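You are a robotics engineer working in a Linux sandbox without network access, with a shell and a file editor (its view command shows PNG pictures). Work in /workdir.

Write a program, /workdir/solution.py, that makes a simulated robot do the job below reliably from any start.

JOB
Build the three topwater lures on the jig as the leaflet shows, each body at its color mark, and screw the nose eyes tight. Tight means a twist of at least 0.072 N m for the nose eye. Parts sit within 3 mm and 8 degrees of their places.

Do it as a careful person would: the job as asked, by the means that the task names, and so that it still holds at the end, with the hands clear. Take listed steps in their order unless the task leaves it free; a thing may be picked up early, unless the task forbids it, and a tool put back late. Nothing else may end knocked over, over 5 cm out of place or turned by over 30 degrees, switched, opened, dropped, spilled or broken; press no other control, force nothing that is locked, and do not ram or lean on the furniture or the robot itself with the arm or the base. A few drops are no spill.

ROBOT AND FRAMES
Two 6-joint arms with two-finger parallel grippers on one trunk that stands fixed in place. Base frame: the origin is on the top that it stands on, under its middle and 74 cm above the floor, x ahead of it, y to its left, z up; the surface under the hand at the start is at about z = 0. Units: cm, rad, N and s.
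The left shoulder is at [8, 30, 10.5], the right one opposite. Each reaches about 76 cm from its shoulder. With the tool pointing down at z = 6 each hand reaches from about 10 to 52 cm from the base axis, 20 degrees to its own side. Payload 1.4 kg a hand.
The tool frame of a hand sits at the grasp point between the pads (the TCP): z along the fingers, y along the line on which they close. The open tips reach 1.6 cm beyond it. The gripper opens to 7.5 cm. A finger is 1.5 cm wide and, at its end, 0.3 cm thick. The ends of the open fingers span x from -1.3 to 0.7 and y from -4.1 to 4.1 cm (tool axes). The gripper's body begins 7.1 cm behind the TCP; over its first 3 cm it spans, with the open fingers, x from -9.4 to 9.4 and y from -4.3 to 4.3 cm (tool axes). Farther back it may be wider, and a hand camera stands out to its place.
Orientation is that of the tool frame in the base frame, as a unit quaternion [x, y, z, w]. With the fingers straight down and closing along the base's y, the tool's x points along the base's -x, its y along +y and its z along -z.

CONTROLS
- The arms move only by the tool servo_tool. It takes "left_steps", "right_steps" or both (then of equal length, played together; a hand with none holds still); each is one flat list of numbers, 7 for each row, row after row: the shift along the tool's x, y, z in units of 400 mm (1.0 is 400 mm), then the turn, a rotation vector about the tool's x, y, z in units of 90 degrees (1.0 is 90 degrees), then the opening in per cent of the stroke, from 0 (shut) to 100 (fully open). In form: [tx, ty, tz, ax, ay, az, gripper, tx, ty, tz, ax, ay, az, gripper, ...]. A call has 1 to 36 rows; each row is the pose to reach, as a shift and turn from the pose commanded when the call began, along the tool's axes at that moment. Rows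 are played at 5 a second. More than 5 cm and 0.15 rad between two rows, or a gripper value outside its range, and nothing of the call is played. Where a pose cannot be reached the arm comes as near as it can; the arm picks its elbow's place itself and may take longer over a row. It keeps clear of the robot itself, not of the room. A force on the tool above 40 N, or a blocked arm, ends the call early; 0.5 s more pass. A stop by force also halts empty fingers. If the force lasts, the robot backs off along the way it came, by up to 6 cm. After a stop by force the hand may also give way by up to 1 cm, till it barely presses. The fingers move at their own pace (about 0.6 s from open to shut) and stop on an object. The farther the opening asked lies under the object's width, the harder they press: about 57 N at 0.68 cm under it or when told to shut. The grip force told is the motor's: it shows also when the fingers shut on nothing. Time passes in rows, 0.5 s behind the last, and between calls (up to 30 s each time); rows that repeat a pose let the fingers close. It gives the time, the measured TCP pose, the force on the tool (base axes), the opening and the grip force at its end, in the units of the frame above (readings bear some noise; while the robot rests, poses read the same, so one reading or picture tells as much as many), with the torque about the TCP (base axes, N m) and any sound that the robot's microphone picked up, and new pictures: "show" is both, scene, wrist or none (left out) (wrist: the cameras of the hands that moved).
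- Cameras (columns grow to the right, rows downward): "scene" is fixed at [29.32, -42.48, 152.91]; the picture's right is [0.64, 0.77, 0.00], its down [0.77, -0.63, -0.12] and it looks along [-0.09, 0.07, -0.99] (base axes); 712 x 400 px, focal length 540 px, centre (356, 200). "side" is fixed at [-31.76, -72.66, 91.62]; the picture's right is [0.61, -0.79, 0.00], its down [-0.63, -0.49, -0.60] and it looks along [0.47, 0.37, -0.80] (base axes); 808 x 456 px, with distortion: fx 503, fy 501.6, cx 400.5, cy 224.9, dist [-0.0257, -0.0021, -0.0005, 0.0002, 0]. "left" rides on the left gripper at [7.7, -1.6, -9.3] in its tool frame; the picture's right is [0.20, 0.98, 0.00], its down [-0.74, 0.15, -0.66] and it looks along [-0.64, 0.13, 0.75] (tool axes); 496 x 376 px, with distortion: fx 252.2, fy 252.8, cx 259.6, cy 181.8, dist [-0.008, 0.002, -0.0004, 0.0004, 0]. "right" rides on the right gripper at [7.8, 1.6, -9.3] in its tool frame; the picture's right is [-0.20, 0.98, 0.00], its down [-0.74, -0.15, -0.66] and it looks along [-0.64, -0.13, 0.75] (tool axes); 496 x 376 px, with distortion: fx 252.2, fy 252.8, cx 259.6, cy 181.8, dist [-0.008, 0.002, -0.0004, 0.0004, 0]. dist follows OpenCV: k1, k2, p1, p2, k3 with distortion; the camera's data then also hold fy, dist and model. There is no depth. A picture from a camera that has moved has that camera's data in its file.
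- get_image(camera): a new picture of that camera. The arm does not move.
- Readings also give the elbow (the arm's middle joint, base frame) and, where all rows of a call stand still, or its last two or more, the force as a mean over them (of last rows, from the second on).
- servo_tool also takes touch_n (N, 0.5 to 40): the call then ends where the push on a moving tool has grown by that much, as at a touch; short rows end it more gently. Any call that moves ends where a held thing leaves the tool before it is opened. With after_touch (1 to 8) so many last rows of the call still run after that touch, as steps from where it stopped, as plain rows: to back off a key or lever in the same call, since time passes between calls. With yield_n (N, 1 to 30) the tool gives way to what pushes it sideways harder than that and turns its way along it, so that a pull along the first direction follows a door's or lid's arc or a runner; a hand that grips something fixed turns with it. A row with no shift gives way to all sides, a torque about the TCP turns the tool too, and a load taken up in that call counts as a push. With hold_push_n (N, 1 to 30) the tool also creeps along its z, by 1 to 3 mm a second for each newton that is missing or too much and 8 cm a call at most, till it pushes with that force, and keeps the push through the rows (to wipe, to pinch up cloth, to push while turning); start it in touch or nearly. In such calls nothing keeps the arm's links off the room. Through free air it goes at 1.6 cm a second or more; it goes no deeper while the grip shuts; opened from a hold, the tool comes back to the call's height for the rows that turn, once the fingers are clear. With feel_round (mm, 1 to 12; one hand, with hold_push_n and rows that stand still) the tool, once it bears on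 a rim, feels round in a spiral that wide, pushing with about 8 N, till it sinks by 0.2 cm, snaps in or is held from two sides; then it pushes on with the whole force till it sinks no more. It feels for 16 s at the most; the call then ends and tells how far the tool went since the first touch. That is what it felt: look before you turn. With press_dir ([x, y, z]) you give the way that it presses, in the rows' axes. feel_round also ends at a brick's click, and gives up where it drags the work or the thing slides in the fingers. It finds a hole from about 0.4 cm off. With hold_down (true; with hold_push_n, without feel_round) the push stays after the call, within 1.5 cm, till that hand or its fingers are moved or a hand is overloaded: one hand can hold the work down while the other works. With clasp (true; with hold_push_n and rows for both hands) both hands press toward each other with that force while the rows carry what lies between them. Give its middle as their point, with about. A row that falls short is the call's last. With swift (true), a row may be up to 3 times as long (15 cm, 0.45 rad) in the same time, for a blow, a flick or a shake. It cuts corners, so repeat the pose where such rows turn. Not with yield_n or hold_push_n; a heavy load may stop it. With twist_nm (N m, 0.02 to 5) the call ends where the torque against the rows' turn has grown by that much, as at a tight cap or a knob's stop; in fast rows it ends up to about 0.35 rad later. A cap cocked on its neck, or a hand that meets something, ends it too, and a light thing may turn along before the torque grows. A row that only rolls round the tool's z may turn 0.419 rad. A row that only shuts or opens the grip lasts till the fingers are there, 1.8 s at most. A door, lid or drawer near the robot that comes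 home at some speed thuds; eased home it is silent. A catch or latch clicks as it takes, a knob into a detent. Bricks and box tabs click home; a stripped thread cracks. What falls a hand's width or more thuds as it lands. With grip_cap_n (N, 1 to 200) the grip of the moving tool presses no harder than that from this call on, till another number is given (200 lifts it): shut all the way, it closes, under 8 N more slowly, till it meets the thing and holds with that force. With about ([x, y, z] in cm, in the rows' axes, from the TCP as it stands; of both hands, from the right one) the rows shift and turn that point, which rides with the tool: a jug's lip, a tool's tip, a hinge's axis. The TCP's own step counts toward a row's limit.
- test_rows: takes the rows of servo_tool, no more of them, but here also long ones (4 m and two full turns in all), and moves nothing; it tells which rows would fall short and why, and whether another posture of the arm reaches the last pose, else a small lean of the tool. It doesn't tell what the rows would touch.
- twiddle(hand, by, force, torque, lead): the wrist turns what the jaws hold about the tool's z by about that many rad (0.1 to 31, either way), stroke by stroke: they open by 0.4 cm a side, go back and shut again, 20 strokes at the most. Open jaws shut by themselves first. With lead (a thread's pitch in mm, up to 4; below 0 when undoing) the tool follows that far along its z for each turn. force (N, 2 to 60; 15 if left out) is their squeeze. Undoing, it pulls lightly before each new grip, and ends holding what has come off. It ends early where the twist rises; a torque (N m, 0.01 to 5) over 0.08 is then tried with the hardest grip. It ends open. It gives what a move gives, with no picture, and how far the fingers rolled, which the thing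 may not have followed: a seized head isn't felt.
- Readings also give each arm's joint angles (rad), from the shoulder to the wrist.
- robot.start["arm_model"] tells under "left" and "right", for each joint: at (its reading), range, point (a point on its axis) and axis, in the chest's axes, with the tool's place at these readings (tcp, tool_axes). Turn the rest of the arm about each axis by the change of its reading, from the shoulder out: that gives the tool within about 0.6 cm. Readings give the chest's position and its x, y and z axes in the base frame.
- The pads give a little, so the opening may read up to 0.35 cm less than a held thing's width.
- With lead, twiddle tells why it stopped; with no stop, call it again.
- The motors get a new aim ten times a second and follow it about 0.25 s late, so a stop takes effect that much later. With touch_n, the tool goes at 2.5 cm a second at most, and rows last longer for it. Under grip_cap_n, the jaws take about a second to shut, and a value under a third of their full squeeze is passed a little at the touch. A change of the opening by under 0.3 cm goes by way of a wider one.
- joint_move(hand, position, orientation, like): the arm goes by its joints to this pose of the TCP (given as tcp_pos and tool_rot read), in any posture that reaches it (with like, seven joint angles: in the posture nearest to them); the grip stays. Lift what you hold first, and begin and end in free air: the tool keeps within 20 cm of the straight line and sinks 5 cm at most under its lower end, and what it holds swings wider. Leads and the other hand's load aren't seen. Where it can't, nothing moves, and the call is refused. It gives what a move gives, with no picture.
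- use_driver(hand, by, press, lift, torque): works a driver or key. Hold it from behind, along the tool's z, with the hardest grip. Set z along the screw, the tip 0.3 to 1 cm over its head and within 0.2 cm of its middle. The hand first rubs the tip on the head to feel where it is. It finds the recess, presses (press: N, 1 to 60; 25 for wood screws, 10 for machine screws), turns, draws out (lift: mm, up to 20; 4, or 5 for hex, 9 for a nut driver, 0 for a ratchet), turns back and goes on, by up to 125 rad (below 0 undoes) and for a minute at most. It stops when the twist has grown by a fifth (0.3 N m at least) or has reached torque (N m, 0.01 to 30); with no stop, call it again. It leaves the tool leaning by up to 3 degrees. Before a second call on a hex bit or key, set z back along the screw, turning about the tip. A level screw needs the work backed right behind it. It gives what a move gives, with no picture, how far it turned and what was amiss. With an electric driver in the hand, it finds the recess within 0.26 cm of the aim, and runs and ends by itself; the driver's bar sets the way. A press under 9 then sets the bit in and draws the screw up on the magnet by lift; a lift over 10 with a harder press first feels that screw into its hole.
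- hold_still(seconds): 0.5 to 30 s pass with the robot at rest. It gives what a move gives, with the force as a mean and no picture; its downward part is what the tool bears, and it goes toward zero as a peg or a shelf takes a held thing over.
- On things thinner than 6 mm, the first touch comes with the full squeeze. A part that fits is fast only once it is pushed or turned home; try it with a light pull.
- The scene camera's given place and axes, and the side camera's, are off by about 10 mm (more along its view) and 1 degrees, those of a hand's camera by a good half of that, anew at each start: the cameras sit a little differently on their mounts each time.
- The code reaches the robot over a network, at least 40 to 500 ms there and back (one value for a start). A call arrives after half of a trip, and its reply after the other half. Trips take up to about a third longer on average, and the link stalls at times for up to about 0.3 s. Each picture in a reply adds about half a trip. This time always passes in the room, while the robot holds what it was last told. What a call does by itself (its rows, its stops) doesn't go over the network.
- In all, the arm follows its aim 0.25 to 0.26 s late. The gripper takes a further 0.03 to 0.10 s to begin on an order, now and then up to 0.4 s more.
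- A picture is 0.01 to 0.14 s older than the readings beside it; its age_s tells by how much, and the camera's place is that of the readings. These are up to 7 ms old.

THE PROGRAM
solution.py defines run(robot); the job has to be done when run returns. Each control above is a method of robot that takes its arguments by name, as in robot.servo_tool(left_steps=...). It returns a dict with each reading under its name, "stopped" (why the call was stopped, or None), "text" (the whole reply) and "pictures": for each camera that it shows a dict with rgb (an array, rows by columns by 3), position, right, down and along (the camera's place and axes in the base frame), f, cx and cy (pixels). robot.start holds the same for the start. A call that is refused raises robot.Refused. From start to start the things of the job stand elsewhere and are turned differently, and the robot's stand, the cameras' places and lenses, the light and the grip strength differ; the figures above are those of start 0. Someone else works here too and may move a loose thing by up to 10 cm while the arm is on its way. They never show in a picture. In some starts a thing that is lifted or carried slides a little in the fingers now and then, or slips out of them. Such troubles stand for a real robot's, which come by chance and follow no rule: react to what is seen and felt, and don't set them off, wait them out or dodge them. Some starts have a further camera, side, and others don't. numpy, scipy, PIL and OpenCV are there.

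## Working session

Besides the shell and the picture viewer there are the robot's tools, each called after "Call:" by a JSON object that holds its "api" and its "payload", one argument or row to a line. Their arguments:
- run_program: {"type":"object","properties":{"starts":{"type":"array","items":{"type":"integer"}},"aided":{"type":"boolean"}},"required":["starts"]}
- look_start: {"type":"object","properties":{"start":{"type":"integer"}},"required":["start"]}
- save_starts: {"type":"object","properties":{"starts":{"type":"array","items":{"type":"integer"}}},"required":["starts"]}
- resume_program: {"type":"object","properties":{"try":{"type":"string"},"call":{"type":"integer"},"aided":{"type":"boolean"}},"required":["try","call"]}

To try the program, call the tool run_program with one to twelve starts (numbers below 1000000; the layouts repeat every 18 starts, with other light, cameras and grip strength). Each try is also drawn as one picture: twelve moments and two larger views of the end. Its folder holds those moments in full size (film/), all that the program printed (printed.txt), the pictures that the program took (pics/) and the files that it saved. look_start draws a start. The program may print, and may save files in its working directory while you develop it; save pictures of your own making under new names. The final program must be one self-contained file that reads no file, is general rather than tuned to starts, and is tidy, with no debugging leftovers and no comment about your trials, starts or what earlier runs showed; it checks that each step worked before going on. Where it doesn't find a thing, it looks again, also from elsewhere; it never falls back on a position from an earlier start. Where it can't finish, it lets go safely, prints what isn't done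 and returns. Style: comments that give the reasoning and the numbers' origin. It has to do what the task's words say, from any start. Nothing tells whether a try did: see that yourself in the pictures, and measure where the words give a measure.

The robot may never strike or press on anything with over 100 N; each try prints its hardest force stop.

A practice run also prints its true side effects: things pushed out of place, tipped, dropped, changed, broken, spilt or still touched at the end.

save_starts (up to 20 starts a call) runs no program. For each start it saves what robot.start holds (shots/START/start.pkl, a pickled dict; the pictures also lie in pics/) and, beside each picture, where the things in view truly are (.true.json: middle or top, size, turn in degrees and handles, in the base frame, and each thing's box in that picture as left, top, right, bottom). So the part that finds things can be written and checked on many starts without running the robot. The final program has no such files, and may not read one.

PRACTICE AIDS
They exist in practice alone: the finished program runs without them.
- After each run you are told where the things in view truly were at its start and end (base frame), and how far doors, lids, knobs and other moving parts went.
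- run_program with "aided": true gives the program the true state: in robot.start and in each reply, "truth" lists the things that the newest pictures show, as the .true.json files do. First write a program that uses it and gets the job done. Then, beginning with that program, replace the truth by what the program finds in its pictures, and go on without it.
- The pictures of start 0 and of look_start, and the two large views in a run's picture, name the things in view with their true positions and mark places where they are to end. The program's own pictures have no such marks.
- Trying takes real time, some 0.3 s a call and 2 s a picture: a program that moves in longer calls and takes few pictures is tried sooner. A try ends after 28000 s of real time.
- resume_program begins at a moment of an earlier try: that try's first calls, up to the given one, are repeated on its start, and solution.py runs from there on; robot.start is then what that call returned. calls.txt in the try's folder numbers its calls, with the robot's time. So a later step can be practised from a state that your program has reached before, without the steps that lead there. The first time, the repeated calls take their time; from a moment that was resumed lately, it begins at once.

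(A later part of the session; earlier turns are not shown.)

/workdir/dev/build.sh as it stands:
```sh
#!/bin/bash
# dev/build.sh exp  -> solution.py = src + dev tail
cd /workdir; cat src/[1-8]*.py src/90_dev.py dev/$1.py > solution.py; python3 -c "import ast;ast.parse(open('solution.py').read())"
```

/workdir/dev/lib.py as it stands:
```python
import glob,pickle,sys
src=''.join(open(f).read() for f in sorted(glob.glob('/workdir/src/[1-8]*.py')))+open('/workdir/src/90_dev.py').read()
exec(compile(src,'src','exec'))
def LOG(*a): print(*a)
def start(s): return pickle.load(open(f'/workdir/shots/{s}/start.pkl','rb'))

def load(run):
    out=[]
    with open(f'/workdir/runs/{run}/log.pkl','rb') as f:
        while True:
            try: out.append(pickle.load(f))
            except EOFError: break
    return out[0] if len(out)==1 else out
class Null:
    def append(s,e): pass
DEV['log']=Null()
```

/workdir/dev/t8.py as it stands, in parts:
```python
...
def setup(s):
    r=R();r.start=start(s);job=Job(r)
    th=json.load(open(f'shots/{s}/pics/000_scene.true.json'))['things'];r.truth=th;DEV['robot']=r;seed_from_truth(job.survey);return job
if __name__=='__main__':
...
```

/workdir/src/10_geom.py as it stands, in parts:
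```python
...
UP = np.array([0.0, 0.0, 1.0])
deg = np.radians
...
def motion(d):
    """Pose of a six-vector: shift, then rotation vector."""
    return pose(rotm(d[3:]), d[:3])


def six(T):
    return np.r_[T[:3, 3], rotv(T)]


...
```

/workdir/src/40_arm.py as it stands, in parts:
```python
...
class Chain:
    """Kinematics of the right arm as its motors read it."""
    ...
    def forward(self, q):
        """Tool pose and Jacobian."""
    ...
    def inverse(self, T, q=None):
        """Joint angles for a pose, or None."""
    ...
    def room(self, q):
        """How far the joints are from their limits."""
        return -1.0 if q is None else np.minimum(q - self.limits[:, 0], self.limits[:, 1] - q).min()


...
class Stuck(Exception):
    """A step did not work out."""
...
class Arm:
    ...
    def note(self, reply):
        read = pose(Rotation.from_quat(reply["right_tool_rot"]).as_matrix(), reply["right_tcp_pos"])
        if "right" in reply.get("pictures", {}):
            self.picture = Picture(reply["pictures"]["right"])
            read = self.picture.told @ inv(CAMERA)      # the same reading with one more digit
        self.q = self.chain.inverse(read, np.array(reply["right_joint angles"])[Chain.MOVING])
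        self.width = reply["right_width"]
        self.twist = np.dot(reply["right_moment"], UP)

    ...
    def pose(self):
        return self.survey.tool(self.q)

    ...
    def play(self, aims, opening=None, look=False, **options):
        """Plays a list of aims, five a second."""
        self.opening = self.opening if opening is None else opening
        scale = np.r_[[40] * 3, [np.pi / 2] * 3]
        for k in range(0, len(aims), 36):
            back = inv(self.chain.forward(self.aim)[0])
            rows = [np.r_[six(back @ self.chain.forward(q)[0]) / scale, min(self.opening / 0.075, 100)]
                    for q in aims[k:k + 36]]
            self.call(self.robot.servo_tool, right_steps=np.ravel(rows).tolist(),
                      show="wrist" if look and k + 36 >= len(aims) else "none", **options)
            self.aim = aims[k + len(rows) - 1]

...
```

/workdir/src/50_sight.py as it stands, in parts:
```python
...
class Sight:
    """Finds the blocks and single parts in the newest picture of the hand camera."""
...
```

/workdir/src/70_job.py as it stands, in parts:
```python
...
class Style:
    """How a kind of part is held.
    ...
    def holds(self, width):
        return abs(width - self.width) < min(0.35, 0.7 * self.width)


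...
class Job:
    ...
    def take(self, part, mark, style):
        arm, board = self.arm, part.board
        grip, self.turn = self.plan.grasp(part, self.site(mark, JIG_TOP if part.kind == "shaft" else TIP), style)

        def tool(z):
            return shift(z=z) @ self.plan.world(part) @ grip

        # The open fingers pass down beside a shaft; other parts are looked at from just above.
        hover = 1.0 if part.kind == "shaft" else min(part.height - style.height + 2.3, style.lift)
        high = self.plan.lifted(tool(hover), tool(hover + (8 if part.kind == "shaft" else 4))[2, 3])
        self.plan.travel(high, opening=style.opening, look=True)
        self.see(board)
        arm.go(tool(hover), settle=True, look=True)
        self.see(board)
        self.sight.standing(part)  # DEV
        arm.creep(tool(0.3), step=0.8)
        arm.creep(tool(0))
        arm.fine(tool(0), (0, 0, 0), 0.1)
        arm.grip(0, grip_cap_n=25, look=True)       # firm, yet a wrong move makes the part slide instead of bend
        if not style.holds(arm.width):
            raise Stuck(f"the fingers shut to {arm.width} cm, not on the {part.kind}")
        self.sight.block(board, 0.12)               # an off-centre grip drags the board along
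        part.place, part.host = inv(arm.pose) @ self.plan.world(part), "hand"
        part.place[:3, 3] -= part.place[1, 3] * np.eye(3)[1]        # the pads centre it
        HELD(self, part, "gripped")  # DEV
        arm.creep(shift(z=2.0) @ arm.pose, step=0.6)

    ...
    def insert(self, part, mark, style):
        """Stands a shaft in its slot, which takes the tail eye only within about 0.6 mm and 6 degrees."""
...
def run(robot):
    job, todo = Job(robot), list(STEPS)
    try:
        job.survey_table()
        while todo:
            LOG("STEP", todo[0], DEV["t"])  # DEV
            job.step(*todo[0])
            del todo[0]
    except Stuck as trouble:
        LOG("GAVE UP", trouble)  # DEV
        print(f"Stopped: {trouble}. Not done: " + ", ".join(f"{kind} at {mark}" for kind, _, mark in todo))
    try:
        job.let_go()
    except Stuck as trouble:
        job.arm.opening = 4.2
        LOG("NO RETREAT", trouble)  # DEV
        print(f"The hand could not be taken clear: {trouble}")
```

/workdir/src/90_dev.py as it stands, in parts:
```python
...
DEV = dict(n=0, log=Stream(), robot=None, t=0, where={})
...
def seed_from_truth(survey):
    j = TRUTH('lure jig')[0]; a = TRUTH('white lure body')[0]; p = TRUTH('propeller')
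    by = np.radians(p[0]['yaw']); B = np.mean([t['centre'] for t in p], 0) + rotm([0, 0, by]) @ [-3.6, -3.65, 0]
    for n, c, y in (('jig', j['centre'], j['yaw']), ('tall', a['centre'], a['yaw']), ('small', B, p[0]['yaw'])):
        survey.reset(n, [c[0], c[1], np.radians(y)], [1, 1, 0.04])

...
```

```bash
cd /workdir; python3 - <<'E'
p='/workdir/src/70_job.py';s=open(p).read()
s=s.replace('''            if not style.holds(arm.width):
                raise Stuck("the nose eye is not between the fingers")''','''            if not style.holds(arm.width):
                part.host = None
                raise Stuck("the nose eye is not between the fingers")''')
open(p,'w').write(s)
E
cat > dev/mock.py <<'E'
"""kinematic mock: dev/py dev/mock.py start [fail]"""
from lib import *
import lib,json
s=int(sys.argv[1]);fail=sys.argv[2] if len(sys.argv)>2 else ''
class Refused(Exception): pass
class R:
    Refused=Refused
    def __init__(r):
        r.start=start(s);r.ch=Chain(r.start);r.q=np.array(r.start['right_joint angles'])[Chain.MOVING];r.w=7.5;r.t=0;r.n=0
        r.truth=json.load(open(f'shots/{s}/pics/000_scene.true.json'))['things']
    def reply(r):
        T=r.ch.forward(r.q)[0];j=JOB[0];r.n+=1;DEV['t']=round(r.t)
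        return {'right_tool_rot':Rotation.from_matrix(T[:3,:3]).as_quat(),'right_tcp_pos':T[:3,3],'right_joint angles':np.insert(r.q,2,0),'right_width':r.w,'right_moment':[0,0,0.07+0.2*(j.screwed>deg(1445))],'stopped':None,'text':''}
    def servo_tool(r,right_steps,show,swift=False,**kw):
        rows=np.reshape(right_steps,(-1,7));assert 1<=len(rows)<=36;T0=last=r.ch.forward(r.q)[0];k=3 if swift else 1
        for row in rows:
            T=T0@motion(row[:6]*np.r_[[40]*3,[np.pi/2]*3]);w=six(inv(last)@T);last=T
            if norm(w[:3])>5*k or norm(w[3:])>.15*k: raise Refused(str(w))
            r.q=r.ch.inverse(T,r.q)
            if r.ch.room(r.q)<0: print('LIMIT',r.q)
        r.w=rows[-1,6]*.075 or W[0];r.t+=.2*len(rows)+1
        if fail=='drop' and r.n%97==96: r.w=0
        return r.reply()
    def joint_move(r,hand,position,orientation):
        r.q=r.ch.inverse(pose(Rotation.from_quat(orientation).as_matrix(),position),r.q);return r.reply()
    def get_image(r,camera): return r.start
JOB=[];W=[0];r=R();DEV['robot']=r
oi=Job.__init__
def init(j,rb): oi(j,rb);JOB.append(j)
Job.__init__=init
os_=Style.__init__
def si(st,p): os_(st,p);W[0]=st.width
Style.__init__=si
cnt=[0]
def block(si,name,slack=0):
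    seed_from_truth(si.survey);cnt[0]+=1
    return not(fail=='moved' and cnt[0]%23 in(11,12))
Sight.block=block;Sight.held=lambda*a:None;Sight.standing=lambda*a:True
if fail=='giveup': Job.find_tip=lambda*a:(_ for _ in()).throw(Stuck('no'))
lib.HELD=lambda*a:0
lib.LOG=lambda*a:print(*a) if a[0] in('RECOVER','GAVE UP','NO RETREAT','started','back','turn') else 0
run(r);print(s,'calls',r.n,'t',r.t)
E
(dev/py dev/mock.py 16 > /tmp/o1 2>&1 & (dev/py dev/mock.py 9 moved; dev/py dev/mock.py 3 giveup) > /tmp/o2 2>&1; wait); cat /tmp/o1; grep -v turn /tmp/o2
```

```text
turn [230. -48.] 7.1499999999999995 3.62
turn [220. -38.] 10.822727272727272 3.62
turn [210. -28.] 8.068181818181817 3.62
turn [-40.   0.] 7.1499999999999995 4.62
turn [-70.   0.] 7.1499999999999995 4.62
turn [-90.   0.] 8.068181818181817 4.62
turn [10.  0.] 8.719999999999999 5.720000000000001
turn [20.  0.] 5.82 5.720000000000001
turn [10.  0.] 5.82 5.720000000000001
turn [220. -38.] 10.32 9.52
turn [ 27.5 -25.5] 10.62 10.52
turn [-27.5  29.5] 10.62 10.52
turn [ 7.5 -5.5] 10.62 10.52
started [85.562  0.   ] [ 0.224  0.437 13.372] 0.07
back 0.27
started [91.727  0.   ] [-0.066  0.21  13.404] 0.07
back 0.27
started [91.141  0.   ] [ 0.344  0.414 13.464] 0.07
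back 0.27
16 calls 558 t 1155.2
RECOVER Moved('tall')
RECOVER Moved('jig')
RECOVER Moved('jig')
RECOVER Moved('jig')
RECOVER Moved('jig')
started [90.876  0.   ] [-0.373 -0.217 13.461] 0.07
back 0.27
started [87.758  0.   ] [-0.291 -0.315 13.429] 0.07
LIMIT [-0.564 -0.41   2.042  1.537  1.589  1.589]
LIMIT [-0.564 -0.41   2.042  1.537  1.589  1.589]
LIMIT [-0.564 -0.41   2.042  1.537  1.589  1.589]
LIMIT [-0.564 -0.41   2.042  1.537  1.589  1.589]
LIMIT [-0.564 -0.41   2.042  1.537  1.589  1.589]
LIMIT [-0.564 -0.41   2.042  1.537  1.589  1.589]
LIMIT [-0.564 -0.41   2.042  1.537  1.589  1.589]
LIMIT [-0.564 -0.41   2.042  1.537  1.589  1.589]
LIMIT [-0.564 -0.41   2.042  1.537  1.589  1.589]
LIMIT [-0.564 -0.41   2.042  1.537  1.589  1.589]
LIMIT [-0.564 -0.41   2.042  1.537  1.589  1.589]
LIMIT [-0.564 -0.41   2.042  1.537  1.589  1.589]
LIMIT [-0.564 -0.41   2.042  1.537  1.589  1.589]
LIMIT [-0.564 -0.41   2.042  1.537  1.589  1.589]
LIMIT [-0.564 -0.41   2.042  1.537  1.589  1.589]
LIMIT [-0.564 -0.41   2.042  1.537  1.589  1.589]
LIMIT [-0.564 -0.41   2.042  1.537  1.589  1.589]
LIMIT [-0.564 -0.41   2.042  1.537  1.589  1.589]
LIMIT [-0.564 -0.41   2.042  1.537  1.589  1.589]
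LIMIT [-0.564 -0.41   2.042  1.537  1.589  1.589]
LIMIT [-0.564 -0.41   2.042  1.537  1.589  1.589]
LIMIT [-0.564 -0.41   2.042  1.537  1.589  1.589]
LIMIT [-0.564 -0.41   2.042  1.537  1.589  1.589]
LIMIT [-0.564 -0.41   2.042  1.537  1.589  1.589]
LIMIT [-0.564 -0.41   2.042  1.537  1.589  1.589]
LIMIT [-0.564 -0.41   2.042  1.537  1.589  1.589]
LIMIT [-0.564 -0.41   2.042  1.537  1.589  1.589]
LIMIT [-0.564 -0.41   2.042  1.537  1.589  1.589]
LIMIT [-0.564 -0.41   2.042  1.537  1.589  1.589]
LIMIT [-0.564 -0.41   2.042  1.537  1.589  1.589]
LIMIT [-0.564 -0.41   2.042  1.537  1.589  1.589]
LIMIT [-0.564 -0.41   2.042  1.537  1.589  1.589]
LIMIT [-0.564 -0.41   2.042  1.537  1.589  1.589]
LIMIT [-0.564 -0.41   2.042  1.537  1.589  1.589]
LIMIT [-0.564 -0.41   2.042  1.537  1.589  1.589]
back 0.27
started [87.333  0.   ] [-0.113 -0.415 13.426] 0.07
LIMIT [-0.058 -0.42   2.049  1.543  1.579  1.563]
LIMIT [-0.058 -0.42   2.049  1.543  1.579  1.563]
LIMIT [-0.058 -0.42   2.049  1.543  1.579  1.563]
LIMIT [-0.058 -0.42   2.049  1.543  1.579  1.563]
LIMIT [-0.058 -0.42   2.049  1.543  1.579  1.563]
LIMIT [-0.058 -0.42   2.049  1.543  1.579  1.563]
LIMIT [-0.058 -0.42   2.049  1.543  1.579  1.563]
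LIMIT [-0.058 -0.42   2.049  1.543  1.579  1.563]
LIMIT [-0.058 -0.42   2.049  1.543  1.579  1.563]
LIMIT [-0.058 -0.42   2.049  1.543  1.579  1.563]
LIMIT [-0.058 -0.42   2.049  1.543  1.579  1.563]
LIMIT [-0.058 -0.42   2.049  1.543  1.579  1.563]
LIMIT [-0.058 -0.42   2.049  1.543  1.579  1.563]
LIMIT [-0.058 -0.42   2.049  1.543  1.579  1.563]
LIMIT [-0.058 -0.42   2.049  1.543  1.579  1.563]
LIMIT [-0.058 -0.42   2.049  1.543  1.579  1.563]
LIMIT [-0.058 -0.42   2.049  1.543  1.579  1.563]
LIMIT [-0.058 -0.42   2.049  1.543  1.579  1.563]
LIMIT [-0.058 -0.42   2.049  1.543  1.579  1.563]
LIMIT [-0.058 -0.42   2.049  1.543  1.579  1.563]
LIMIT [-0.058 -0.42   2.049  1.543  1.579  1.563]
LIMIT [-0.058 -0.42   2.049  1.543  1.579  1.563]
LIMIT [-0.058 -0.42   2.049  1.543  1.579  1.563]
LIMIT [-0.058 -0.42   2.049  1.543  1.579  1.563]
LIMIT [-0.058 -0.42   2.049  1.543  1.579  1.563]
LIMIT [-0.058 -0.42   2.049  1.543  1.579  1.563]
LIMIT [-0.058 -0.42   2.049  1.543  1.579  1.563]
LIMIT [-0.058 -0.42   2.049  1.543  1.579  1.563]
LIMIT [-0.058 -0.42   2.049  1.543  1.579  1.563]
LIMIT [-0.058 -0.42   2.049  1.543  1.579  1.563]
LIMIT [-0.058 -0.42   2.049  1.543  1.579  1.563]
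LIMIT [-0.058 -0.42   2.049  1.543  1.579  1.563]
LIMIT [-0.058 -0.42   2.049  1.543  1.579  1.563]
LIMIT [-0.058 -0.42   2.049  1.543  1.579  1.563]
LIMIT [-0.058 -0.42   2.049  1.543  1.579  1.563]
back 0.27
9 calls 571 t 1203.000000000001
RECOVER Stuck('no')
RECOVER Stuck('no')
RECOVER Stuck('no')
RECOVER Stuck('no')
GAVE UP no
Stopped: no. Not done: propeller at green, propeller at orange, propeller at white, bead at green, bead at orange, bead at white, body at green, body at orange, body at white, propeller at orange, head at green, head at orange, head at white, eye at green, eye at orange, eye at white
3 calls 76 t 179.60000000000008
```

```bash
cd /workdir; python3 - <<'E'
p='/workdir/src/40_arm.py';s=open(p).read()
s=s.replace('''        scale = np.r_[[40] * 3, [np.pi / 2] * 3]
        for k in''','''        aims = np.clip(aims, self.chain.limits[:, 0] + 0.003, self.chain.limits[:, 1] - 0.003)
        scale = np.r_[[40] * 3, [np.pi / 2] * 3]
        for k in''')
open(p,'w').write(s)
E
dev/build.sh full; dev/py -c "
from lib import *
print(Chain(start(0)).limits.T)"
```

```text
[[-2.583 -1.536  0.035 -1.536  0.035 -2.059]
 [ 3.019  2.059  3.054  1.536  3.107  2.059]]
```

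Call:
{"api": "run_program", "payload": {
  "starts": [27,28,29,30,31,33,34,39,40,41,42,43],
  "aided": true
}}

```text
start 27: the program ran to its end; ended at 939 s after 530 calls; force stops 0; side effects: none; picture: runs/018_start27/film.png
truly, at the start (base frame, cm): lure jig middle [21.0, -35.0, 1.1], turned -90.0 degrees; lure shaft middle [23.9, -3.0, 7.2], turned -88.0 degrees; propeller middle [17.3, -62.0, 3.2], turned -110.0 degrees; red bead middle [13.0, -53.3, 3.3], turned -110.0 degrees; white lure body middle [17.6, -9.8, 4.3], turned -88.0 degrees; red lure head middle [11.4, -16.6, 3.4], turned -88.0 degrees; lure shaft middle [24.1, -9.5, 7.2], turned -88.0 degrees; propeller middle [15.0, -68.4, 3.2], turned -110.0 degrees; red bead middle [10.8, -59.4, 3.3], turned -110.0 degrees; orange lure body middle [17.9, -16.3, 3.8], turned -88.0 degrees; propeller middle [23.2, -64.2, 3.2], turned -110.0 degrees; black lure head middle [10.9, -3.6, 3.4], turned -88.0 degrees; lure shaft middle [24.4, -16.0, 7.2], turned -88.0 degrees; propeller middle [20.9, -70.6, 3.2], turned -110.0 degrees; red bead middle [8.6, -65.6, 3.3], turned -110.0 degrees; green lure body middle [17.4, -3.3, 4.3], turned -88.0 degrees
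truly, at the end (base frame, cm): lure jig middle [21.0, -35.0, 1.1], turned -90.0 degrees; propeller middle [21.5, -43.5, 4.1], turned -88.0 degrees; red bead middle [21.5, -43.4, 5.1], turned -80.0 degrees; red lure head middle [21.6, -26.5, 12.0], turned -88.0 degrees; lure shaft middle [21.6, -35.0, 7.5], turned -92.0 degrees; propeller middle [21.6, -26.5, 4.1], turned 92.0 degrees; red bead middle [21.6, -34.9, 5.1], turned -47.0 degrees; orange lure body middle [21.6, -35.0, 7.6], turned -138.0 degrees; propeller middle [21.5, -35.0, 4.1], turned -87.0 degrees; black lure head middle [21.6, -35.0, 12.0], turned -88.0 degrees; lure shaft middle [21.6, -43.5, 7.5], turned -91.0 degrees; propeller middle [21.6, -35.0, 10.0], turned -88.0 degrees; red bead middle [21.7, -26.5, 5.1], turned -15.0 degrees; yellow lure head middle [21.5, -43.5, 12.0], turned 91.0 degrees; nose eye middle [22.0, -40.3, 2.7], turned -25.0 degrees; nose eye middle [25.4, -49.6, 0.5], turned -162.0 degrees
Stopped: no way to take the eye. Not done: eye at green, eye at orange, eye at white

start 28: the program ran to its end; ended at 1108 s after 568 calls; force stops 0; side effects: none; picture: runs/018_start28/film.png
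truly, at the start (base frame, cm): lure jig middle [21.0, -35.0, 1.1], turned -90.0 degrees; lure shaft middle [31.9, -1.5, 7.2], turned -82.0 degrees; propeller middle [30.0, -63.3, 3.2], turned -100.0 degrees; red bead middle [24.2, -55.5, 3.3], turned -100.0 degrees; white lure body middle [26.4, -8.9, 4.3], turned -82.0 degrees; red lure head middle [20.9, -16.3, 3.4], turned -82.0 degrees; lure shaft middle [32.8, -8.0, 7.2], turned -82.0 degrees; propeller middle [28.8, -70.0, 3.2], turned -100.0 degrees; red bead middle [23.1, -61.9, 3.3], turned -100.0 degrees; orange lure body middle [27.3, -15.3, 3.8], turned -82.0 degrees; propeller middle [36.2, -64.3, 3.2], turned -100.0 degrees; black lure head middle [19.0, -3.4, 3.4], turned -82.0 degrees; lure shaft middle [33.7, -14.4, 7.2], turned -82.0 degrees; propeller middle [35.0, -71.0, 3.2], turned -100.0 degrees; red bead middle [22.0, -68.3, 3.3], turned -100.0 degrees; green lure body middle [25.4, -2.5, 4.3], turned -82.0 degrees
truly, at the end (base frame, cm): lure jig middle [21.0, -35.0, 1.1], turned -90.0 degrees; lure shaft middle [21.6, -26.5, 7.5], turned -90.0 degrees; propeller middle [21.7, -43.4, 4.1], turned -91.0 degrees; red bead middle [21.7, -43.4, 5.1], turned -120.0 degrees; white lure body middle [21.6, -26.5, 7.0], turned -120.0 degrees; red lure head middle [21.6, -26.5, 10.9], turned -89.0 degrees; lure shaft middle [21.6, -35.0, 7.5], turned -93.0 degrees; propeller middle [21.6, -26.6, 4.1], turned 88.0 degrees; red bead middle [21.6, -34.9, 5.1], turned -67.0 degrees; orange lure body middle [21.6, -35.0, 7.6], turned -137.0 degrees; propeller middle [21.6, -35.0, 4.1], turned -95.0 degrees; black lure head middle [21.6, -35.0, 12.0], turned -95.0 degrees; lure shaft middle [21.6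, -43.5, 7.5], turned -90.0 degrees; propeller middle [21.6, -35.0, 10.0], turned -95.0 degrees; red bead middle [27.3, -21.1, 0.6], turned 125.0 degrees; green lure body middle [21.7, -43.5, 8.1], turned 178.0 degrees

start 29: the program ran to its end; ended at 1090 s after 575 calls; force stops 0; side effects: none; picture: runs/018_start29/film.png
truly, at the start (base frame, cm): lure jig middle [21.0, -35.0, 1.1], turned -90.0 degrees; lure shaft middle [30.3, -1.9, 7.2], turned -100.0 degrees; propeller middle [27.5, -65.3, 3.2], turned -97.0 degrees; red bead middle [21.4, -57.8, 3.3], turned -97.0 degrees; white lure body middle [22.8, -7.2, 4.3], turned -100.0 degrees; red lure head middle [15.3, -12.5, 3.4], turned -100.0 degrees; lure shaft middle [29.2, -8.3, 7.2], turned -100.0 degrees; propeller middle [26.7, -72.1, 3.2], turned -97.0 degrees; red bead middle [20.6, -64.2, 3.3], turned -97.0 degrees; orange lure body middle [21.7, -13.6, 3.8], turned -100.0 degrees; propeller middle [33.8, -66.1, 3.2], turned -97.0 degrees; black lure head middle [17.5, 0.3, 3.4], turned -100.0 degrees; lure shaft middle [28.1, -14.7, 7.2], turned -100.0 degrees; propeller middle [32.9, -72.9, 3.2], turned -97.0 degrees; red bead middle [19.8, -70.7, 3.3], turned -97.0 degrees; green lure body middle [23.9, -0.8, 4.3], turned -100.0 degrees
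truly, at the end (base frame, cm): lure jig middle [21.0, -35.0, 1.1], turned -90.0 degrees; lure shaft middle [21.6, -26.5, 7.5], turned -91.0 degrees; propeller middle [21.6, -43.5, 4.1], turned -91.0 degrees; white lure body middle [21.5, -26.5, 8.1], turned -150.0 degrees; red lure head middle [21.5, -26.5, 12.0], turned -89.0 degrees; lure shaft middle [21.6, -35.0, 7.5], turned -92.0 degrees; propeller middle [21.5, -26.5, 4.1], turned 90.0 degrees; red bead middle [29.9, -32.3, 0.6], turned 27.0 degrees; orange lure body middle [21.6, -35.0, 6.5], turned 174.0 degrees; propeller middle [21.6, -34.9, 4.1], turned -98.0 degrees; black lure head middle [21.6, -35.0, 10.9], turned -90.0 degrees; lure shaft middle [21.6, -43.5, 7.5], turned -91.0 degrees; propeller middle [21.6, -35.0, 8.9], turned -91.0 degrees; green lure body middle [21.7, -43.5, 8.1], turned 96.0 degrees; yellow lure head middle [21.7, -43.5, 12.0], turned 26.0 degrees; nose eye middle [21.6, -43.5, 14.9], turned -60.0 degrees

start 30: the program ran to its end; ended at 1038 s after 515 calls; force stops 0; side effects: none; picture: runs/018_start30/film.png
truly, at the start (base frame, cm): lure jig middle [21.0, -35.0, 1.1], turned -90.0 degrees; lure shaft middle [33.3, -1.9, 7.2], turned -95.0 degrees; propeller middle [31.1, -63.4, 3.2], turned -70.0 degrees; red bead middle [22.3, -59.5, 3.3], turned -70.0 degrees; white lure body middle [26.2, -7.7, 4.3], turned -95.0 degrees; red lure head middle [19.2, -13.6, 3.4], turned -95.0 degrees; lure shaft middle [32.7, -8.3, 7.2], turned -95.0 degrees; propeller middle [33.4, -69.8, 3.2], turned -70.0 degrees; red bead middle [24.4, -65.6, 3.3], turned -70.0 degrees; orange lure body middle [25.6, -14.2, 3.8], turned -95.0 degrees; propeller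 middle [37.0, -61.3, 3.2], turned -70.0 degrees; black lure head middle [20.3, -0.7, 3.4], turned -95.0 degrees; lure shaft middle [32.1, -14.8, 7.2], turned -95.0 degrees; propeller middle [39.3, -67.7, 3.2], turned -70.0 degrees; red bead middle [26.6, -71.7, 3.3], turned -70.0 degrees; green lure body middle [26.8, -1.3, 4.3], turned -95.0 degrees
truly, at the end (base frame, cm): lure jig middle [21.0, -35.0, 1.1], turned -90.0 degrees; lure shaft middle [21.6, -26.5, 7.5], turned -92.0 degrees; propeller middle [21.6, -43.5, 4.1], turned -90.0 degrees; red bead middle [34.0, -46.1, 0.6], turned -52.0 degrees; white lure body middle [21.6, -26.5, 8.1], turned -133.0 degrees; red lure head middle [21.6, -26.6, 12.0], turned -91.0 degrees; lure shaft middle [21.6, -35.0, 7.5], turned -90.0 degrees; propeller middle [21.6, -26.6, 4.1], turned 91.0 degrees; red bead middle [21.5, -34.9, 5.1], turned -29.0 degrees; orange lure body middle [21.5, -35.0, 7.6], turned -131.0 degrees; propeller middle [21.5, -35.0, 4.1], turned -87.0 degrees; black lure head middle [21.5, -35.0, 12.0], turned -88.0 degrees; lure shaft middle [21.6, -43.5, 7.5], turned -90.0 degrees; propeller middle [21.6, -35.0, 10.0], turned -87.0 degrees; red bead middle [21.6, -26.5, 5.1], turned -9.0 degrees; green lure body middle [21.6, -43.5, 7.0], turned 160.0 degrees

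start 31: the program ran to its end; ended at 1133 s after 634 calls; force stops 0; side effects: none; picture: runs/018_start31/film.png
truly, at the start (base frame, cm): lure jig middle [26.0, -35.0, 1.1], turned -90.0 degrees; lure shaft middle [26.4, -1.1, 7.2], turned -79.0 degrees; propeller middle [22.4, -64.0, 3.2], turned -84.0 degrees; red bead middle [14.7, -58.0, 3.3], turned -84.0 degrees; white lure body middle [21.3, -8.8, 4.3], turned -79.0 degrees; red lure head middle [16.3, -16.4, 3.4], turned -79.0 degrees; lure shaft middle [27.7, -7.5, 7.2], turned -79.0 degrees; propeller middle [23.0, -70.7, 3.2], turned -84.0 degrees; red bead middle [15.4, -64.5, 3.3], turned -84.0 degrees; orange lure body middle [22.6, -15.1, 3.8], turned -79.0 degrees; propeller middle [28.6, -63.4, 3.2], turned -84.0 degrees; black lure head middle [13.7, -3.7, 3.4], turned -79.0 degrees; lure shaft middle [29.0, -13.8, 7.2], turned -79.0 degrees; propeller middle [29.3, -70.1, 3.2], turned -84.0 degrees; red bead middle [16.0, -70.9, 3.3], turned -84.0 degrees; green lure body middle [20.0, -2.4, 4.3], turned -79.0 degrees
truly, at the end (base frame, cm): lure jig middle [26.0, -35.0, 1.1], turned -90.0 degrees; lure shaft middle [26.6, -26.5, 7.5], turned -90.0 degrees; propeller middle [26.7, -43.5, 4.1], turned 140.0 degrees; red bead middle [26.6, -43.5, 5.1], turned 14.0 degrees; white lure body middle [26.7, -26.6, 7.0], turned -122.0 degrees; red lure head middle [26.7, -26.6, 10.9], turned -90.0 degrees; lure shaft middle [26.6, -35.0, 7.5], turned -90.0 degrees; propeller middle [26.6, -26.5, 4.1], turned 88.0 degrees; red bead middle [35.8, -37.0, 0.7], turned 157.0 degrees; propeller middle [26.6, -35.0, 4.1], turned -91.0 degrees; black lure head middle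 [26.7, -35.1, 10.9], turned -89.0 degrees; propeller middle [26.7, -35.1, 8.9], turned -89.0 degrees; red bead middle [33.9, -20.5, 0.6], turned -63.0 degrees; green lure body middle [26.6, -43.6, 8.1], turned -173.0 degrees; yellow lure head middle [26.6, -43.6, 12.0], turned 86.0 degrees; nose eye middle [26.6, -43.5, 14.9], turned -54.0 degrees

start 33: the program ran to its end; ended at 1035 s after 534 calls; force stops 0; side effects: none; picture: runs/018_start33/film.png
truly, at the start (base frame, cm): lure jig middle [21.0, -35.0, 1.1], turned -90.0 degrees; lure shaft middle [39.8, -4.1, 7.2], turned -96.0 degrees; propeller middle [21.9, -65.6, 3.2], turned -59.0 degrees; red bead middle [12.5, -63.5, 3.3], turned -59.0 degrees; white lure body middle [32.6, -9.9, 4.3], turned -96.0 degrees; red lure head middle [25.5, -15.8, 3.4], turned -96.0 degrees; lure shaft middle [39.1, -10.6, 7.2], turned -96.0 degrees; propeller middle [25.5, -71.4, 3.2], turned -59.0 degrees; red bead middle [15.9, -69.0, 3.3], turned -59.0 degrees; orange lure body middle [32.0, -16.4, 3.8], turned -96.0 degrees; propeller middle [27.3, -62.3, 3.2], turned -59.0 degrees; black lure head middle [26.8, -2.8, 3.4], turned -96.0 degrees; lure shaft middle [38.5, -17.1, 7.2], turned -96.0 degrees; propeller middle [30.8, -68.1, 3.2], turned -59.0 degrees; red bead middle [19.2, -74.6, 3.3], turned -59.0 degrees; green lure body middle [33.3, -3.5, 4.3], turned -96.0 degrees
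truly, at the end (base frame, cm): lure jig middle [21.0, -35.0, 1.1], turned -90.0 degrees; lure shaft middle [21.6, -26.5, 7.5], turned -90.0 degrees; propeller middle [21.5, -35.0, 4.1], turned -81.0 degrees; red bead middle [21.6, -43.4, 5.1], turned -15.0 degrees; white lure body middle [21.5, -26.4, 7.0], turned -120.0 degrees; red lure head middle [21.5, -26.4, 10.9], turned -88.0 degrees; lure shaft middle [21.6, -35.0, 7.5], turned -90.0 degrees; propeller middle [21.5, -35.0, 8.9], turned -90.0 degrees; red bead middle [34.9, -33.3, 0.6], turned 23.0 degrees; orange lure body middle [21.5, -35.0, 6.5], turned -133.0 degrees; propeller middle [21.6, -43.5, 4.1], turned -92.0 degrees; black lure head middle [21.5, -35.0, 10.9], turned -90.0 degrees; lure shaft middle [21.6, -43.5, 7.5], turned -90.0 degrees; propeller middle [21.5, -26.5, 4.1], turned 92.0 degrees; red bead middle [28.5, -26.2, 0.6], turned 74.0 degrees; green lure body middle [21.6, -43.5, 8.1], turned 179.0 degrees

start 34: the program ran to its end; ended at 1224 s after 552 calls; force stops 0; side effects: none; picture: runs/018_start34/film.png
truly, at the start (base frame, cm): lure jig middle [31.1, -32.5, 1.1], turned 135.0 degrees; lure shaft middle [50.1, -63.7, 7.2], turned 134.0 degrees; propeller middle [15.6, -7.6, 3.2], turned 135.0 degrees; red bead middle [25.3, -7.4, 3.3], turned 135.0 degrees; white lure body middle [50.3, -54.5, 4.3], turned 134.0 degrees; red lure head middle [50.5, -45.3, 3.4], turned 134.0 degrees; lure shaft middle [45.6, -59.0, 7.2], turned 134.0 degrees; propeller middle [10.8, -2.8, 3.2], turned 135.0 degrees; red bead middle [20.7, -2.8, 3.3], turned 135.0 degrees; orange lure body middle [45.8, -49.8, 3.8], turned 134.0 degrees; propeller middle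 [11.1, -12.1, 3.2], turned 135.0 degrees; black lure head middle [59.5, -54.7, 3.4], turned 134.0 degrees; lure shaft middle [41.1, -54.3, 7.2], turned 134.0 degrees; propeller middle [6.3, -7.3, 3.2], turned 135.0 degrees; red bead middle [16.1, 1.8, 3.3], turned 135.0 degrees; green lure body middle [54.8, -59.2, 4.3], turned 134.0 degrees
truly, at the end (base frame, cm): lure jig middle [31.1, -32.5, 1.1], turned 135.0 degrees; lure shaft middle [36.7, -39.0, 7.5], turned 133.0 degrees; propeller middle [36.7, -38.9, 4.1], turned -66.0 degrees; red bead middle [24.7, -27.0, 5.1], turned 90.0 degrees; white lure body middle [36.7, -39.0, 8.1], turned 95.0 degrees; red lure head middle [36.7, -39.0, 12.0], turned 86.0 degrees; lure shaft middle [30.7, -33.0, 7.5], turned 134.0 degrees; propeller middle [30.7, -33.0, 10.0], turned -45.0 degrees; red bead middle [30.7, -33.0, 5.1], turned 61.0 degrees; orange lure body middle [30.7, -33.0, 7.6], turned 149.0 degrees; propeller middle [24.6, -26.9, 4.1], turned -48.0 degrees; black lure head middle [30.7, -33.0, 12.0], turned 135.0 degrees; lure shaft middle [24.6, -26.9, 7.5], turned 133.0 degrees; propeller middle [30.7, -33.0, 4.1], turned -44.0 degrees; red bead middle [36.7, -38.9, 5.1], turned 13.0 degrees; green lure body middle [24.6, -27.0, 8.1], turned 141.0 degrees

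start 39: the program ran to its end; ended at 948 s after 447 calls; force stops 0; side effects: none; picture: runs/018_start39/film.png
truly, at the start (base frame, cm): lure jig middle [21.0, -35.0, 1.1], turned -90.0 degrees; lure shaft middle [26.8, -1.6, 7.2], turned -78.0 degrees; propeller middle [29.1, -64.8, 3.2], turned -99.0 degrees; red bead middle [23.2, -57.1, 3.3], turned -99.0 degrees; white lure body middle [21.8, -9.3, 4.3], turned -78.0 degrees; red lure head middle [16.8, -17.0, 3.4], turned -78.0 degrees; lure shaft middle [28.2, -7.9, 7.2], turned -78.0 degrees; propeller middle [28.1, -71.5, 3.2], turned -99.0 degrees; red bead middle [22.2, -63.5, 3.3], turned -99.0 degrees; orange lure body middle [23.1, -15.6, 3.8], turned -78.0 degrees; propeller middle [35.4, -65.7, 3.2], turned -99.0 degrees; black lure head middle [14.1, -4.2, 3.4], turned -78.0 degrees; lure shaft middle [29.5, -14.3, 7.2], turned -78.0 degrees; propeller middle [34.3, -72.4, 3.2], turned -99.0 degrees; red bead middle [21.3, -69.9, 3.3], turned -99.0 degrees; green lure body middle [20.5, -2.9, 4.3], turned -78.0 degrees
truly, at the end (base frame, cm): lure jig middle [21.0, -35.0, 1.1], turned -90.0 degrees; lure shaft middle [21.6, -26.5, 7.5], turned -90.0 degrees; propeller middle [21.6, -43.5, 4.1], turned -95.0 degrees; red bead middle [21.5, -43.5, 5.1], turned -80.0 degrees; white lure body middle [21.5, -26.5, 8.1], turned -121.0 degrees; red lure head middle [21.5, -26.5, 12.0], turned -89.0 degrees; lure shaft middle [21.6, -35.0, 7.5], turned -92.0 degrees; propeller middle [21.6, -26.5, 4.1], turned 82.0 degrees; red bead middle [21.6, -35.0, 5.1], turned -51.0 degrees; orange lure body middle [21.6, -35.0, 7.6], turned -142.0 degrees; propeller middle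 [21.6, -35.0, 4.1], turned -91.0 degrees; black lure head middle [21.5, -35.0, 12.0], turned -90.0 degrees; lure shaft middle [21.6, -43.5, 7.5], turned -90.0 degrees; propeller middle [21.5, -35.0, 10.0], turned -90.0 degrees; red bead middle [21.5, -26.5, 5.1], turned -14.0 degrees; green lure body middle [21.5, -43.6, 8.1], turned 176.0 degrees
Stopped: stopped in row 6 (right hand): the held thing left the tool; the commanded pose is now the measured one. Not done: eye at orange, eye at white

start 40: the program ran to its end; ended at 666 s after 293 calls; force stops 0; side effects: none; picture: runs/018_start40/film.png
truly, at the start (base frame, cm): lure jig middle [21.0, -35.0, 1.1], turned -90.0 degrees; lure shaft middle [27.2, -0.9, 7.2], turned -79.0 degrees; propeller middle [26.6, -65.1, 3.2], turned -118.0 degrees; red bead middle [23.5, -55.9, 3.3], turned -118.0 degrees; white lure body middle [22.1, -8.6, 4.3], turned -79.0 degrees; red lure head middle [17.0, -16.2, 3.4], turned -79.0 degrees; lure shaft middle [28.5, -7.3, 7.2], turned -79.0 degrees; propeller middle [23.4, -71.1, 3.2], turned -118.0 degrees; red bead middle [20.5, -61.6, 3.3], turned -118.0 degrees; orange lure body middle [23.4, -14.9, 3.8], turned -79.0 degrees; propeller middle [32.1, -68.1, 3.2], turned -118.0 degrees; black lure head middle [14.5, -3.5, 3.4], turned -79.0 degrees; lure shaft middle [29.8, -13.6, 7.2], turned -79.0 degrees; propeller middle [28.9, -74.1, 3.2], turned -118.0 degrees; red bead middle [17.4, -67.4, 3.3], turned -118.0 degrees; green lure body middle [20.8, -2.2, 4.3], turned -79.0 degrees
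truly, at the end (base frame, cm): lure jig middle [21.0, -35.0, 1.1], turned -90.0 degrees; lure shaft middle [21.6, -26.5, 7.5], turned -87.0 degrees; propeller middle [15.5, -43.8, 0.8], turned 176.0 degrees; red bead middle [15.6, -42.7, 0.8], turned 172.0 degrees; white lure body middle [21.5, -26.5, 8.1], turned -98.0 degrees; red lure head middle [17.0, -16.3, 3.4], turned -79.0 degrees; lure shaft middle [20.2, -29.2, 3.3], turned -42.0 degrees; propeller middle [21.0, -32.4, 3.0], turned 14.0 degrees; red bead middle [20.7, -31.4, 3.1], turned -15.0 degrees; orange lure body middle [20.1, -29.0, 3.3], turned -154.0 degrees; propeller middle [21.6, -26.4, 4.1], turned 128.0 degrees; black lure head middle [14.5, -3.6, 3.4], turned -79.0 degrees; lure shaft middle [15.9, -40.4, 1.0], turned -1.0 degrees; propeller middle [29.7, -34.3, 0.5], turned 11.0 degrees; green lure body middle [16.2, -37.2, 1.1], turned 164.0 degrees; yellow lure head middle [15.7, -10.0, 3.4], turned -79.0 degrees
Stopped: jig. Not done: propeller at orange, head at green, head at orange, head at white, eye at green, eye at orange, eye at white

start 41: the program ran to its end; ended at 1070 s after 531 calls; force stops 0; side effects: none; picture: runs/018_start41/film.png
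truly, at the start (base frame, cm): lure jig middle [21.0, -35.0, 1.1], turned -90.0 degrees; lure shaft middle [38.7, -1.5, 7.2], turned -95.0 degrees; propeller middle [16.2, -66.3, 3.2], turned -121.0 degrees; red bead middle [13.6, -57.0, 3.3], turned -121.0 degrees; white lure body middle [31.6, -7.4, 4.3], turned -95.0 degrees; red lure head middle [24.6, -13.3, 3.4], turned -95.0 degrees; lure shaft middle [38.1, -8.0, 7.2], turned -95.0 degrees; propeller middle [12.6, -72.2, 3.2], turned -121.0 degrees; red bead middle [10.3, -62.5, 3.3], turned -121.0 degrees; orange lure body middle [31.0, -13.9, 3.8], turned -95.0 degrees; propeller middle [21.5, -69.6, 3.2], turned -121.0 degrees; black lure head middle [25.7, -0.3, 3.4], turned -95.0 degrees; lure shaft middle [37.5, -14.5, 7.2], turned -95.0 degrees; propeller middle [18.0, -75.4, 3.2], turned -121.0 degrees; red bead middle [6.9, -68.1, 3.3], turned -121.0 degrees; green lure body middle [32.2, -0.9, 4.3], turned -95.0 degrees
truly, at the end (base frame, cm): lure jig middle [21.0, -35.0, 1.1], turned -90.0 degrees; lure shaft middle [21.6, -26.5, 7.5], turned -90.0 degrees; propeller middle [21.6, -43.4, 4.1], turned -88.0 degrees; red bead middle [21.6, -43.4, 5.1], turned -83.0 degrees; white lure body middle [21.5, -26.5, 8.1], turned 149.0 degrees; red lure head middle [21.5, -26.5, 12.0], turned -170.0 degrees; lure shaft middle [21.6, -35.0, 7.5], turned -91.0 degrees; propeller middle [21.6, -26.4, 4.1], turned 88.0 degrees; red bead middle [21.6, -35.1, 5.1], turned -69.0 degrees; orange lure body middle [21.6, -35.0, 7.6], turned -140.0 degrees; propeller middle [21.6, -34.9, 4.1], turned -87.0 degrees; black lure head middle [21.6, -35.0, 12.0], turned -87.0 degrees; propeller middle [21.6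, -35.0, 10.0], turned -90.0 degrees; red bead middle [21.5, -26.5, 5.1], turned -98.0 degrees; green lure body middle [21.5, -43.5, 8.1], turned -179.0 degrees; yellow lure head middle [21.5, -43.5, 12.0], turned 92.0 degrees

start 42: the program ran to its end; ended at 1154 s after 507 calls; force stops 0; side effects: none; picture: runs/018_start42/film.png
truly, at the start (base frame, cm): lure jig middle [21.0, -35.0, 1.1], turned -90.0 degrees; lure shaft middle [30.3, -1.0, 7.2], turned -84.0 degrees; propeller middle [28.5, -63.9, 3.2], turned -108.0 degrees; red bead middle [23.9, -55.3, 3.3], turned -108.0 degrees; white lure body middle [24.5, -8.2, 4.3], turned -84.0 degrees; red lure head middle [18.8, -15.4, 3.4], turned -84.0 degrees; lure shaft middle [31.0, -7.5, 7.2], turned -84.0 degrees; propeller middle [26.4, -70.3, 3.2], turned -108.0 degrees; red bead middle [21.9, -61.5, 3.3], turned -108.0 degrees; orange lure body middle [25.2, -14.7, 3.8], turned -84.0 degrees; propeller middle [34.5, -65.8, 3.2], turned -108.0 degrees; black lure head middle [17.3, -2.5, 3.4], turned -84.0 degrees; lure shaft middle [31.7, -14.0, 7.2], turned -84.0 degrees; propeller middle [32.4, -72.3, 3.2], turned -108.0 degrees; red bead middle [19.9, -67.7, 3.3], turned -108.0 degrees; green lure body middle [23.8, -1.8, 4.3], turned -84.0 degrees
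truly, at the end (base frame, cm): lure jig middle [21.0, -35.0, 1.1], turned -90.0 degrees; lure shaft middle [21.6, -26.5, 7.5], turned -93.0 degrees; propeller middle [21.6, -43.5, 4.1], turned -93.0 degrees; red bead middle [21.5, -43.5, 5.1], turned -124.0 degrees; white lure body middle [21.5, -26.5, 8.1], turned -123.0 degrees; red lure head middle [21.5, -26.5, 12.0], turned -91.0 degrees; propeller middle [21.6, -35.1, 4.1], turned -88.0 degrees; red bead middle [21.6, -35.1, 5.1], turned -88.0 degrees; propeller middle [21.6, -26.4, 4.1], turned 87.0 degrees; black lure head middle [21.6, -35.1, 12.0], turned -136.0 degrees; propeller middle [21.6, -35.1, 10.0], turned -117.0 degrees; red bead middle [21.6, -26.5, 5.1], turned -24.0 degrees; green lure body middle [21.5, -43.6, 8.1], turned 178.0 degrees; yellow lure head middle [21.5, -43.5, 12.0], turned 88.0 degrees; nose eye middle [21.5, -43.5, 14.9], turned -62.0 degrees; nose eye middle [21.6, -35.0, 14.9], turned -38.0 degrees
Stopped: stopped in row 7 (right hand): the held thing left the tool; the commanded pose is now the measured one. Not done: eye at white

start 43: the program ran to its end; ended at 1156 s after 651 calls; force stops 0; side effects: none; picture: runs/018_start43/film.png
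truly, at the start (base frame, cm): lure jig middle [21.0, -35.0, 1.1], turned -90.0 degrees; lure shaft middle [25.9, -3.2, 7.2], turned -94.0 degrees; propeller middle [28.2, -61.4, 3.2], turned -79.0 degrees; red bead middle [20.1, -56.2, 3.3], turned -79.0 degrees; white lure body middle [19.0, -9.3, 4.3], turned -94.0 degrees; red lure head middle [12.1, -15.3, 3.4], turned -94.0 degrees; lure shaft middle [25.5, -9.7, 7.2], turned -94.0 degrees; propeller middle [29.5, -68.1, 3.2], turned -79.0 degrees; red bead middle [21.3, -62.6, 3.3], turned -79.0 degrees; orange lure body middle [18.6, -15.7, 3.8], turned -94.0 degrees; propeller middle [34.4, -60.2, 3.2], turned -79.0 degrees; black lure head middle [12.9, -2.4, 3.4], turned -94.0 degrees; lure shaft middle [25.0, -16.2, 7.2], turned -94.0 degrees; propeller middle [35.7, -66.9, 3.2], turned -79.0 degrees; red bead middle [22.5, -68.9, 3.3], turned -79.0 degrees; green lure body middle [19.4, -2.8, 4.3], turned -94.0 degrees
truly, at the end (base frame, cm): lure jig middle [21.0, -35.0, 1.1], turned -90.0 degrees; lure shaft middle [21.6, -26.5, 7.5], turned -92.0 degrees; propeller middle [21.6, -43.5, 4.1], turned -89.0 degrees; red bead middle [21.5, -43.5, 5.1], turned -58.0 degrees; white lure body middle [21.6, -26.5, 8.1], turned -148.0 degrees; red lure head middle [21.6, -26.5, 12.0], turned -91.0 degrees; lure shaft middle [21.6, -35.0, 7.5], turned -91.0 degrees; propeller middle [21.6, -26.5, 4.1], turned 90.0 degrees; red bead middle [21.6, -35.0, 5.1], turned -30.0 degrees; orange lure body middle [21.5, -35.0, 7.6], turned -134.0 degrees; propeller middle [21.6, -35.0, 4.1], turned -87.0 degrees; black lure head middle [21.5, -35.0, 12.0], turned -87.0 degrees; lure shaft middle [21.6, -43.5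, 7.5], turned -90.0 degrees; propeller middle [21.5, -35.0, 10.0], turned -90.0 degrees; red bead middle [21.5, -26.5, 5.1], turned -4.0 degrees; green lure body middle [21.5, -43.5, 8.1], turned 162.0 degrees
```

```bash
cd /workdir; for r in runs/018_*; do echo "== $r"; grep -B1 "SLID" $r/log.txt | grep heldfit | cut -c1-90 | paste -sd'|' | cut -c1-900; grep "RECOVER\|GAVE\|heard\|NO RET\|Trace" $r/log.txt | cut -c1-140; done
```

```text
== runs/018_start27
[118] heldfit bead 10 26 31 [ 0.262  0.027 -0.326  0.028]|[281] heldfit bead 16 25 27 [ 0.227  0.022 -0.292  0.029]|[312] heldfit bead 14 27 28 [ 0.158  0.036 -0.312  0.035]|[383] heldfit body 11 21 26 [ 0.028  0.012 -0.133  0.054]
[174] RECOVER Stuck('the bead does not go onto the shaft')
[247] RECOVER Stuck('the bead does not go onto the shaft')
[503] servo_tool ['heard: thud']
[506] RECOVER Stuck('the nose eye is not between the fingers')
[517] RECOVER Stuck('stopped in row 7 (right hand): the held thing left the tool; the commanded pose is now the measured one')
[521] RECOVER Moved('small')
[525] RECOVER Stuck('no way to take the eye')
[526] GAVE UP no way to take the eye
== runs/018_start28
[102] heldfit propeller 5 21 32 [-0.097 -0.017 -0.05  -0.002]|[123] heldfit bead 11 26 32 [ 0.306  0.036 -0.322  0.03 ]|[195] heldfit bead 14 27 32 [ 0.222  0.051 -0.294  0.04 ]|[242] heldfit bead 12 25 29 [ 0.208  0.025 -0.307  0.013]|[292] heldfit body 17 28 31 [ 0.149  0.022 -0.136  0.014]|[310] heldfit propeller 10 23 31 [-0.128  0.028  0.051 -0.034]|[330] heldfit head 19 31 42 [ 0.189  0.024 -0.353 -0.055]
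== runs/018_start29
[158] heldfit bead 15 30 31 [ 0.209  0.042 -0.254  0.028]|[262] heldfit body 12 21 25 [-0.122 -0.021 -0.045  0.034]|[296] heldfit body 15 25 27 [ 0.156  0.041 -0.123  0.01 ]
[219] RECOVER Stuck('the bead does not go onto the shaft')
== runs/018_start30
[136] heldfit bead 14 26 33 [ 0.256  0.035 -0.312  0.031]|[188] heldfit bead 11 27 30 [ 0.219  0.026 -0.442  0.031]
== runs/018_start31
[89] heldfit propeller 15 24 32 [-0.059  0.011 -0.015 -0.016]|[107] heldfit propeller 16 25 32 [-0.044 -0.003 -0.065 -0.006]|[132] heldfit bead 12 26 32 [ 0.309  0.046 -0.31   0.036]|[199] heldfit bead 18 45 47 [ 0.339  0.037 -0.492  0.032]|[216] heldfit bead 15 35 37 [ 0.309  0.039 -0.44   0.019]|[406] heldfit head 17 30 36 [ 0.122  0.021 -0.017 -0.035]
[285] RECOVER Stuck('the bead does not go onto the shaft')
== runs/018_start33
[108] heldfit propeller 14 25 33 [-0.101 -0.014  0.058  0.018]|[131] heldfit bead 12 27 30 [ 0.27   0.029 -0.322  0.025]|[180] heldfit bead 16 29 31 [ 0.185  0.039 -0.35   0.028]|[203] heldfit bead 4 28 30 [ 0.252  0.017 -0.493  0.014]|[261] heldfit body 13 24 31 [ 0.127  0.034 -0.164 -0.005]|[415] heldfit eye 4 19 22 [-0.052 -0.019 -0.032 -0.029]
== runs/018_start34
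[32] heldfit shaft 15 45 48 [0.175 0.036 0.215 0.041]|[39] heldfit shaft 11 41 48 [ 0.115  0.033 -0.189  0.073]|[291] heldfit head 19 29 38 [ 0.018 -0.005 -0.129 -0.027]
== runs/018_start39
[103] heldfit propeller 10 18 28 [-0.05   0.001  0.268  0.145]|[215] heldfit body 14 23 33 [ 0.12   0.047 -0.122  0.008]|[276] heldfit head 6 33 37 [0.035 0.009 0.438 0.04 ]|[298] heldfit head 9 31 37 [ 0.093  0.016  0.14  -0.018]
[387] servo_tool ['heard: thud']
[390] RECOVER Stuck('the nose eye is not between the fingers')
[401] RECOVER Stuck('stopped in row 4 (right hand): the held thing left the tool; the commanded pose is now the measured one')
[415] RECOVER Stuck('stopped in row 3 (right hand): the held thing left the tool; the commanded pose is now the measured one')
[426] RECOVER Stuck('stopped in row 5 (right hand): the held thing left the tool; the commanded pose is now the measured one')
[439] GAVE UP stopped in row 6 (right hand): the held thing left the tool; the commanded pose is now the measured one
== runs/018_start40
[150] heldfit bead 17 29 32 [ 0.142  0.028 -0.272  0.015]|[189] heldfit body 14 23 28 [-0.092 -0.035 -0.03   0.022]
[247] RECOVER Stuck('stopped in row 21 (right hand): the held thing left the tool; the commanded pose is now the measured one')
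[251] RECOVER Moved('small')
[265] RECOVER Stuck('stopped in row 7 (right hand): the held thing left the tool; the commanded pose is now the measured one')
[270] RECOVER Moved('small')
[285] GAVE UP jig
== runs/018_start41
[112] heldfit propeller 13 22 34 [-0.053 -0.018 -0.278  0.039]|[132] heldfit bead 19 31 34 [ 0.307  0.043 -0.38   0.024]|[182] heldfit bead 21 32 34 [ 0.268  0.036 -0.331  0.028]|[204] heldfit bead 13 27 29 [ 0.246  0.02  -0.365  0.007]|[286] heldfit propeller 17 28 35 [ 0.117  0.013 -0.137 -0.021]
== runs/018_start42
[156] heldfit bead 21 32 32 [ 0.207  0.025 -0.279  0.016]
[450] servo_tool ['heard: thud']
[453] RECOVER Stuck('the nose eye is not between the fingers')
[465] RECOVER Stuck('stopped in row 6 (right hand): the held thing left the tool; the commanded pose is now the measured one')
[480] RECOVER Stuck('stopped in row 6 (right hand): the held thing left the tool; the commanded pose is now the measured one')
[494] RECOVER Stuck('stopped in row 7 (right hand): the held thing left the tool; the commanded pose is now the measured one')
[503] GAVE UP stopped in row 7 (right hand): the held thing left the tool; the commanded pose is now the measured one
== runs/018_start43
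[101] heldfit propeller 14 28 34 [-0.12  -0.024  0.009  0.005]|[121] heldfit bead 15 26 30 [ 0.26   0.03  -0.268  0.018]|[185] heldfit bead 19 29 31 [ 0.271  0.047 -0.36   0.037]|[379] heldfit body 13 25 26 [ 0.128 -0.    -0.123  0.024]|[416] heldfit head 21 32 37 [ 0.169  0.022 -0.248 -0.026]
[249] RECOVER Stuck('the bead does not go onto the shaft')
```

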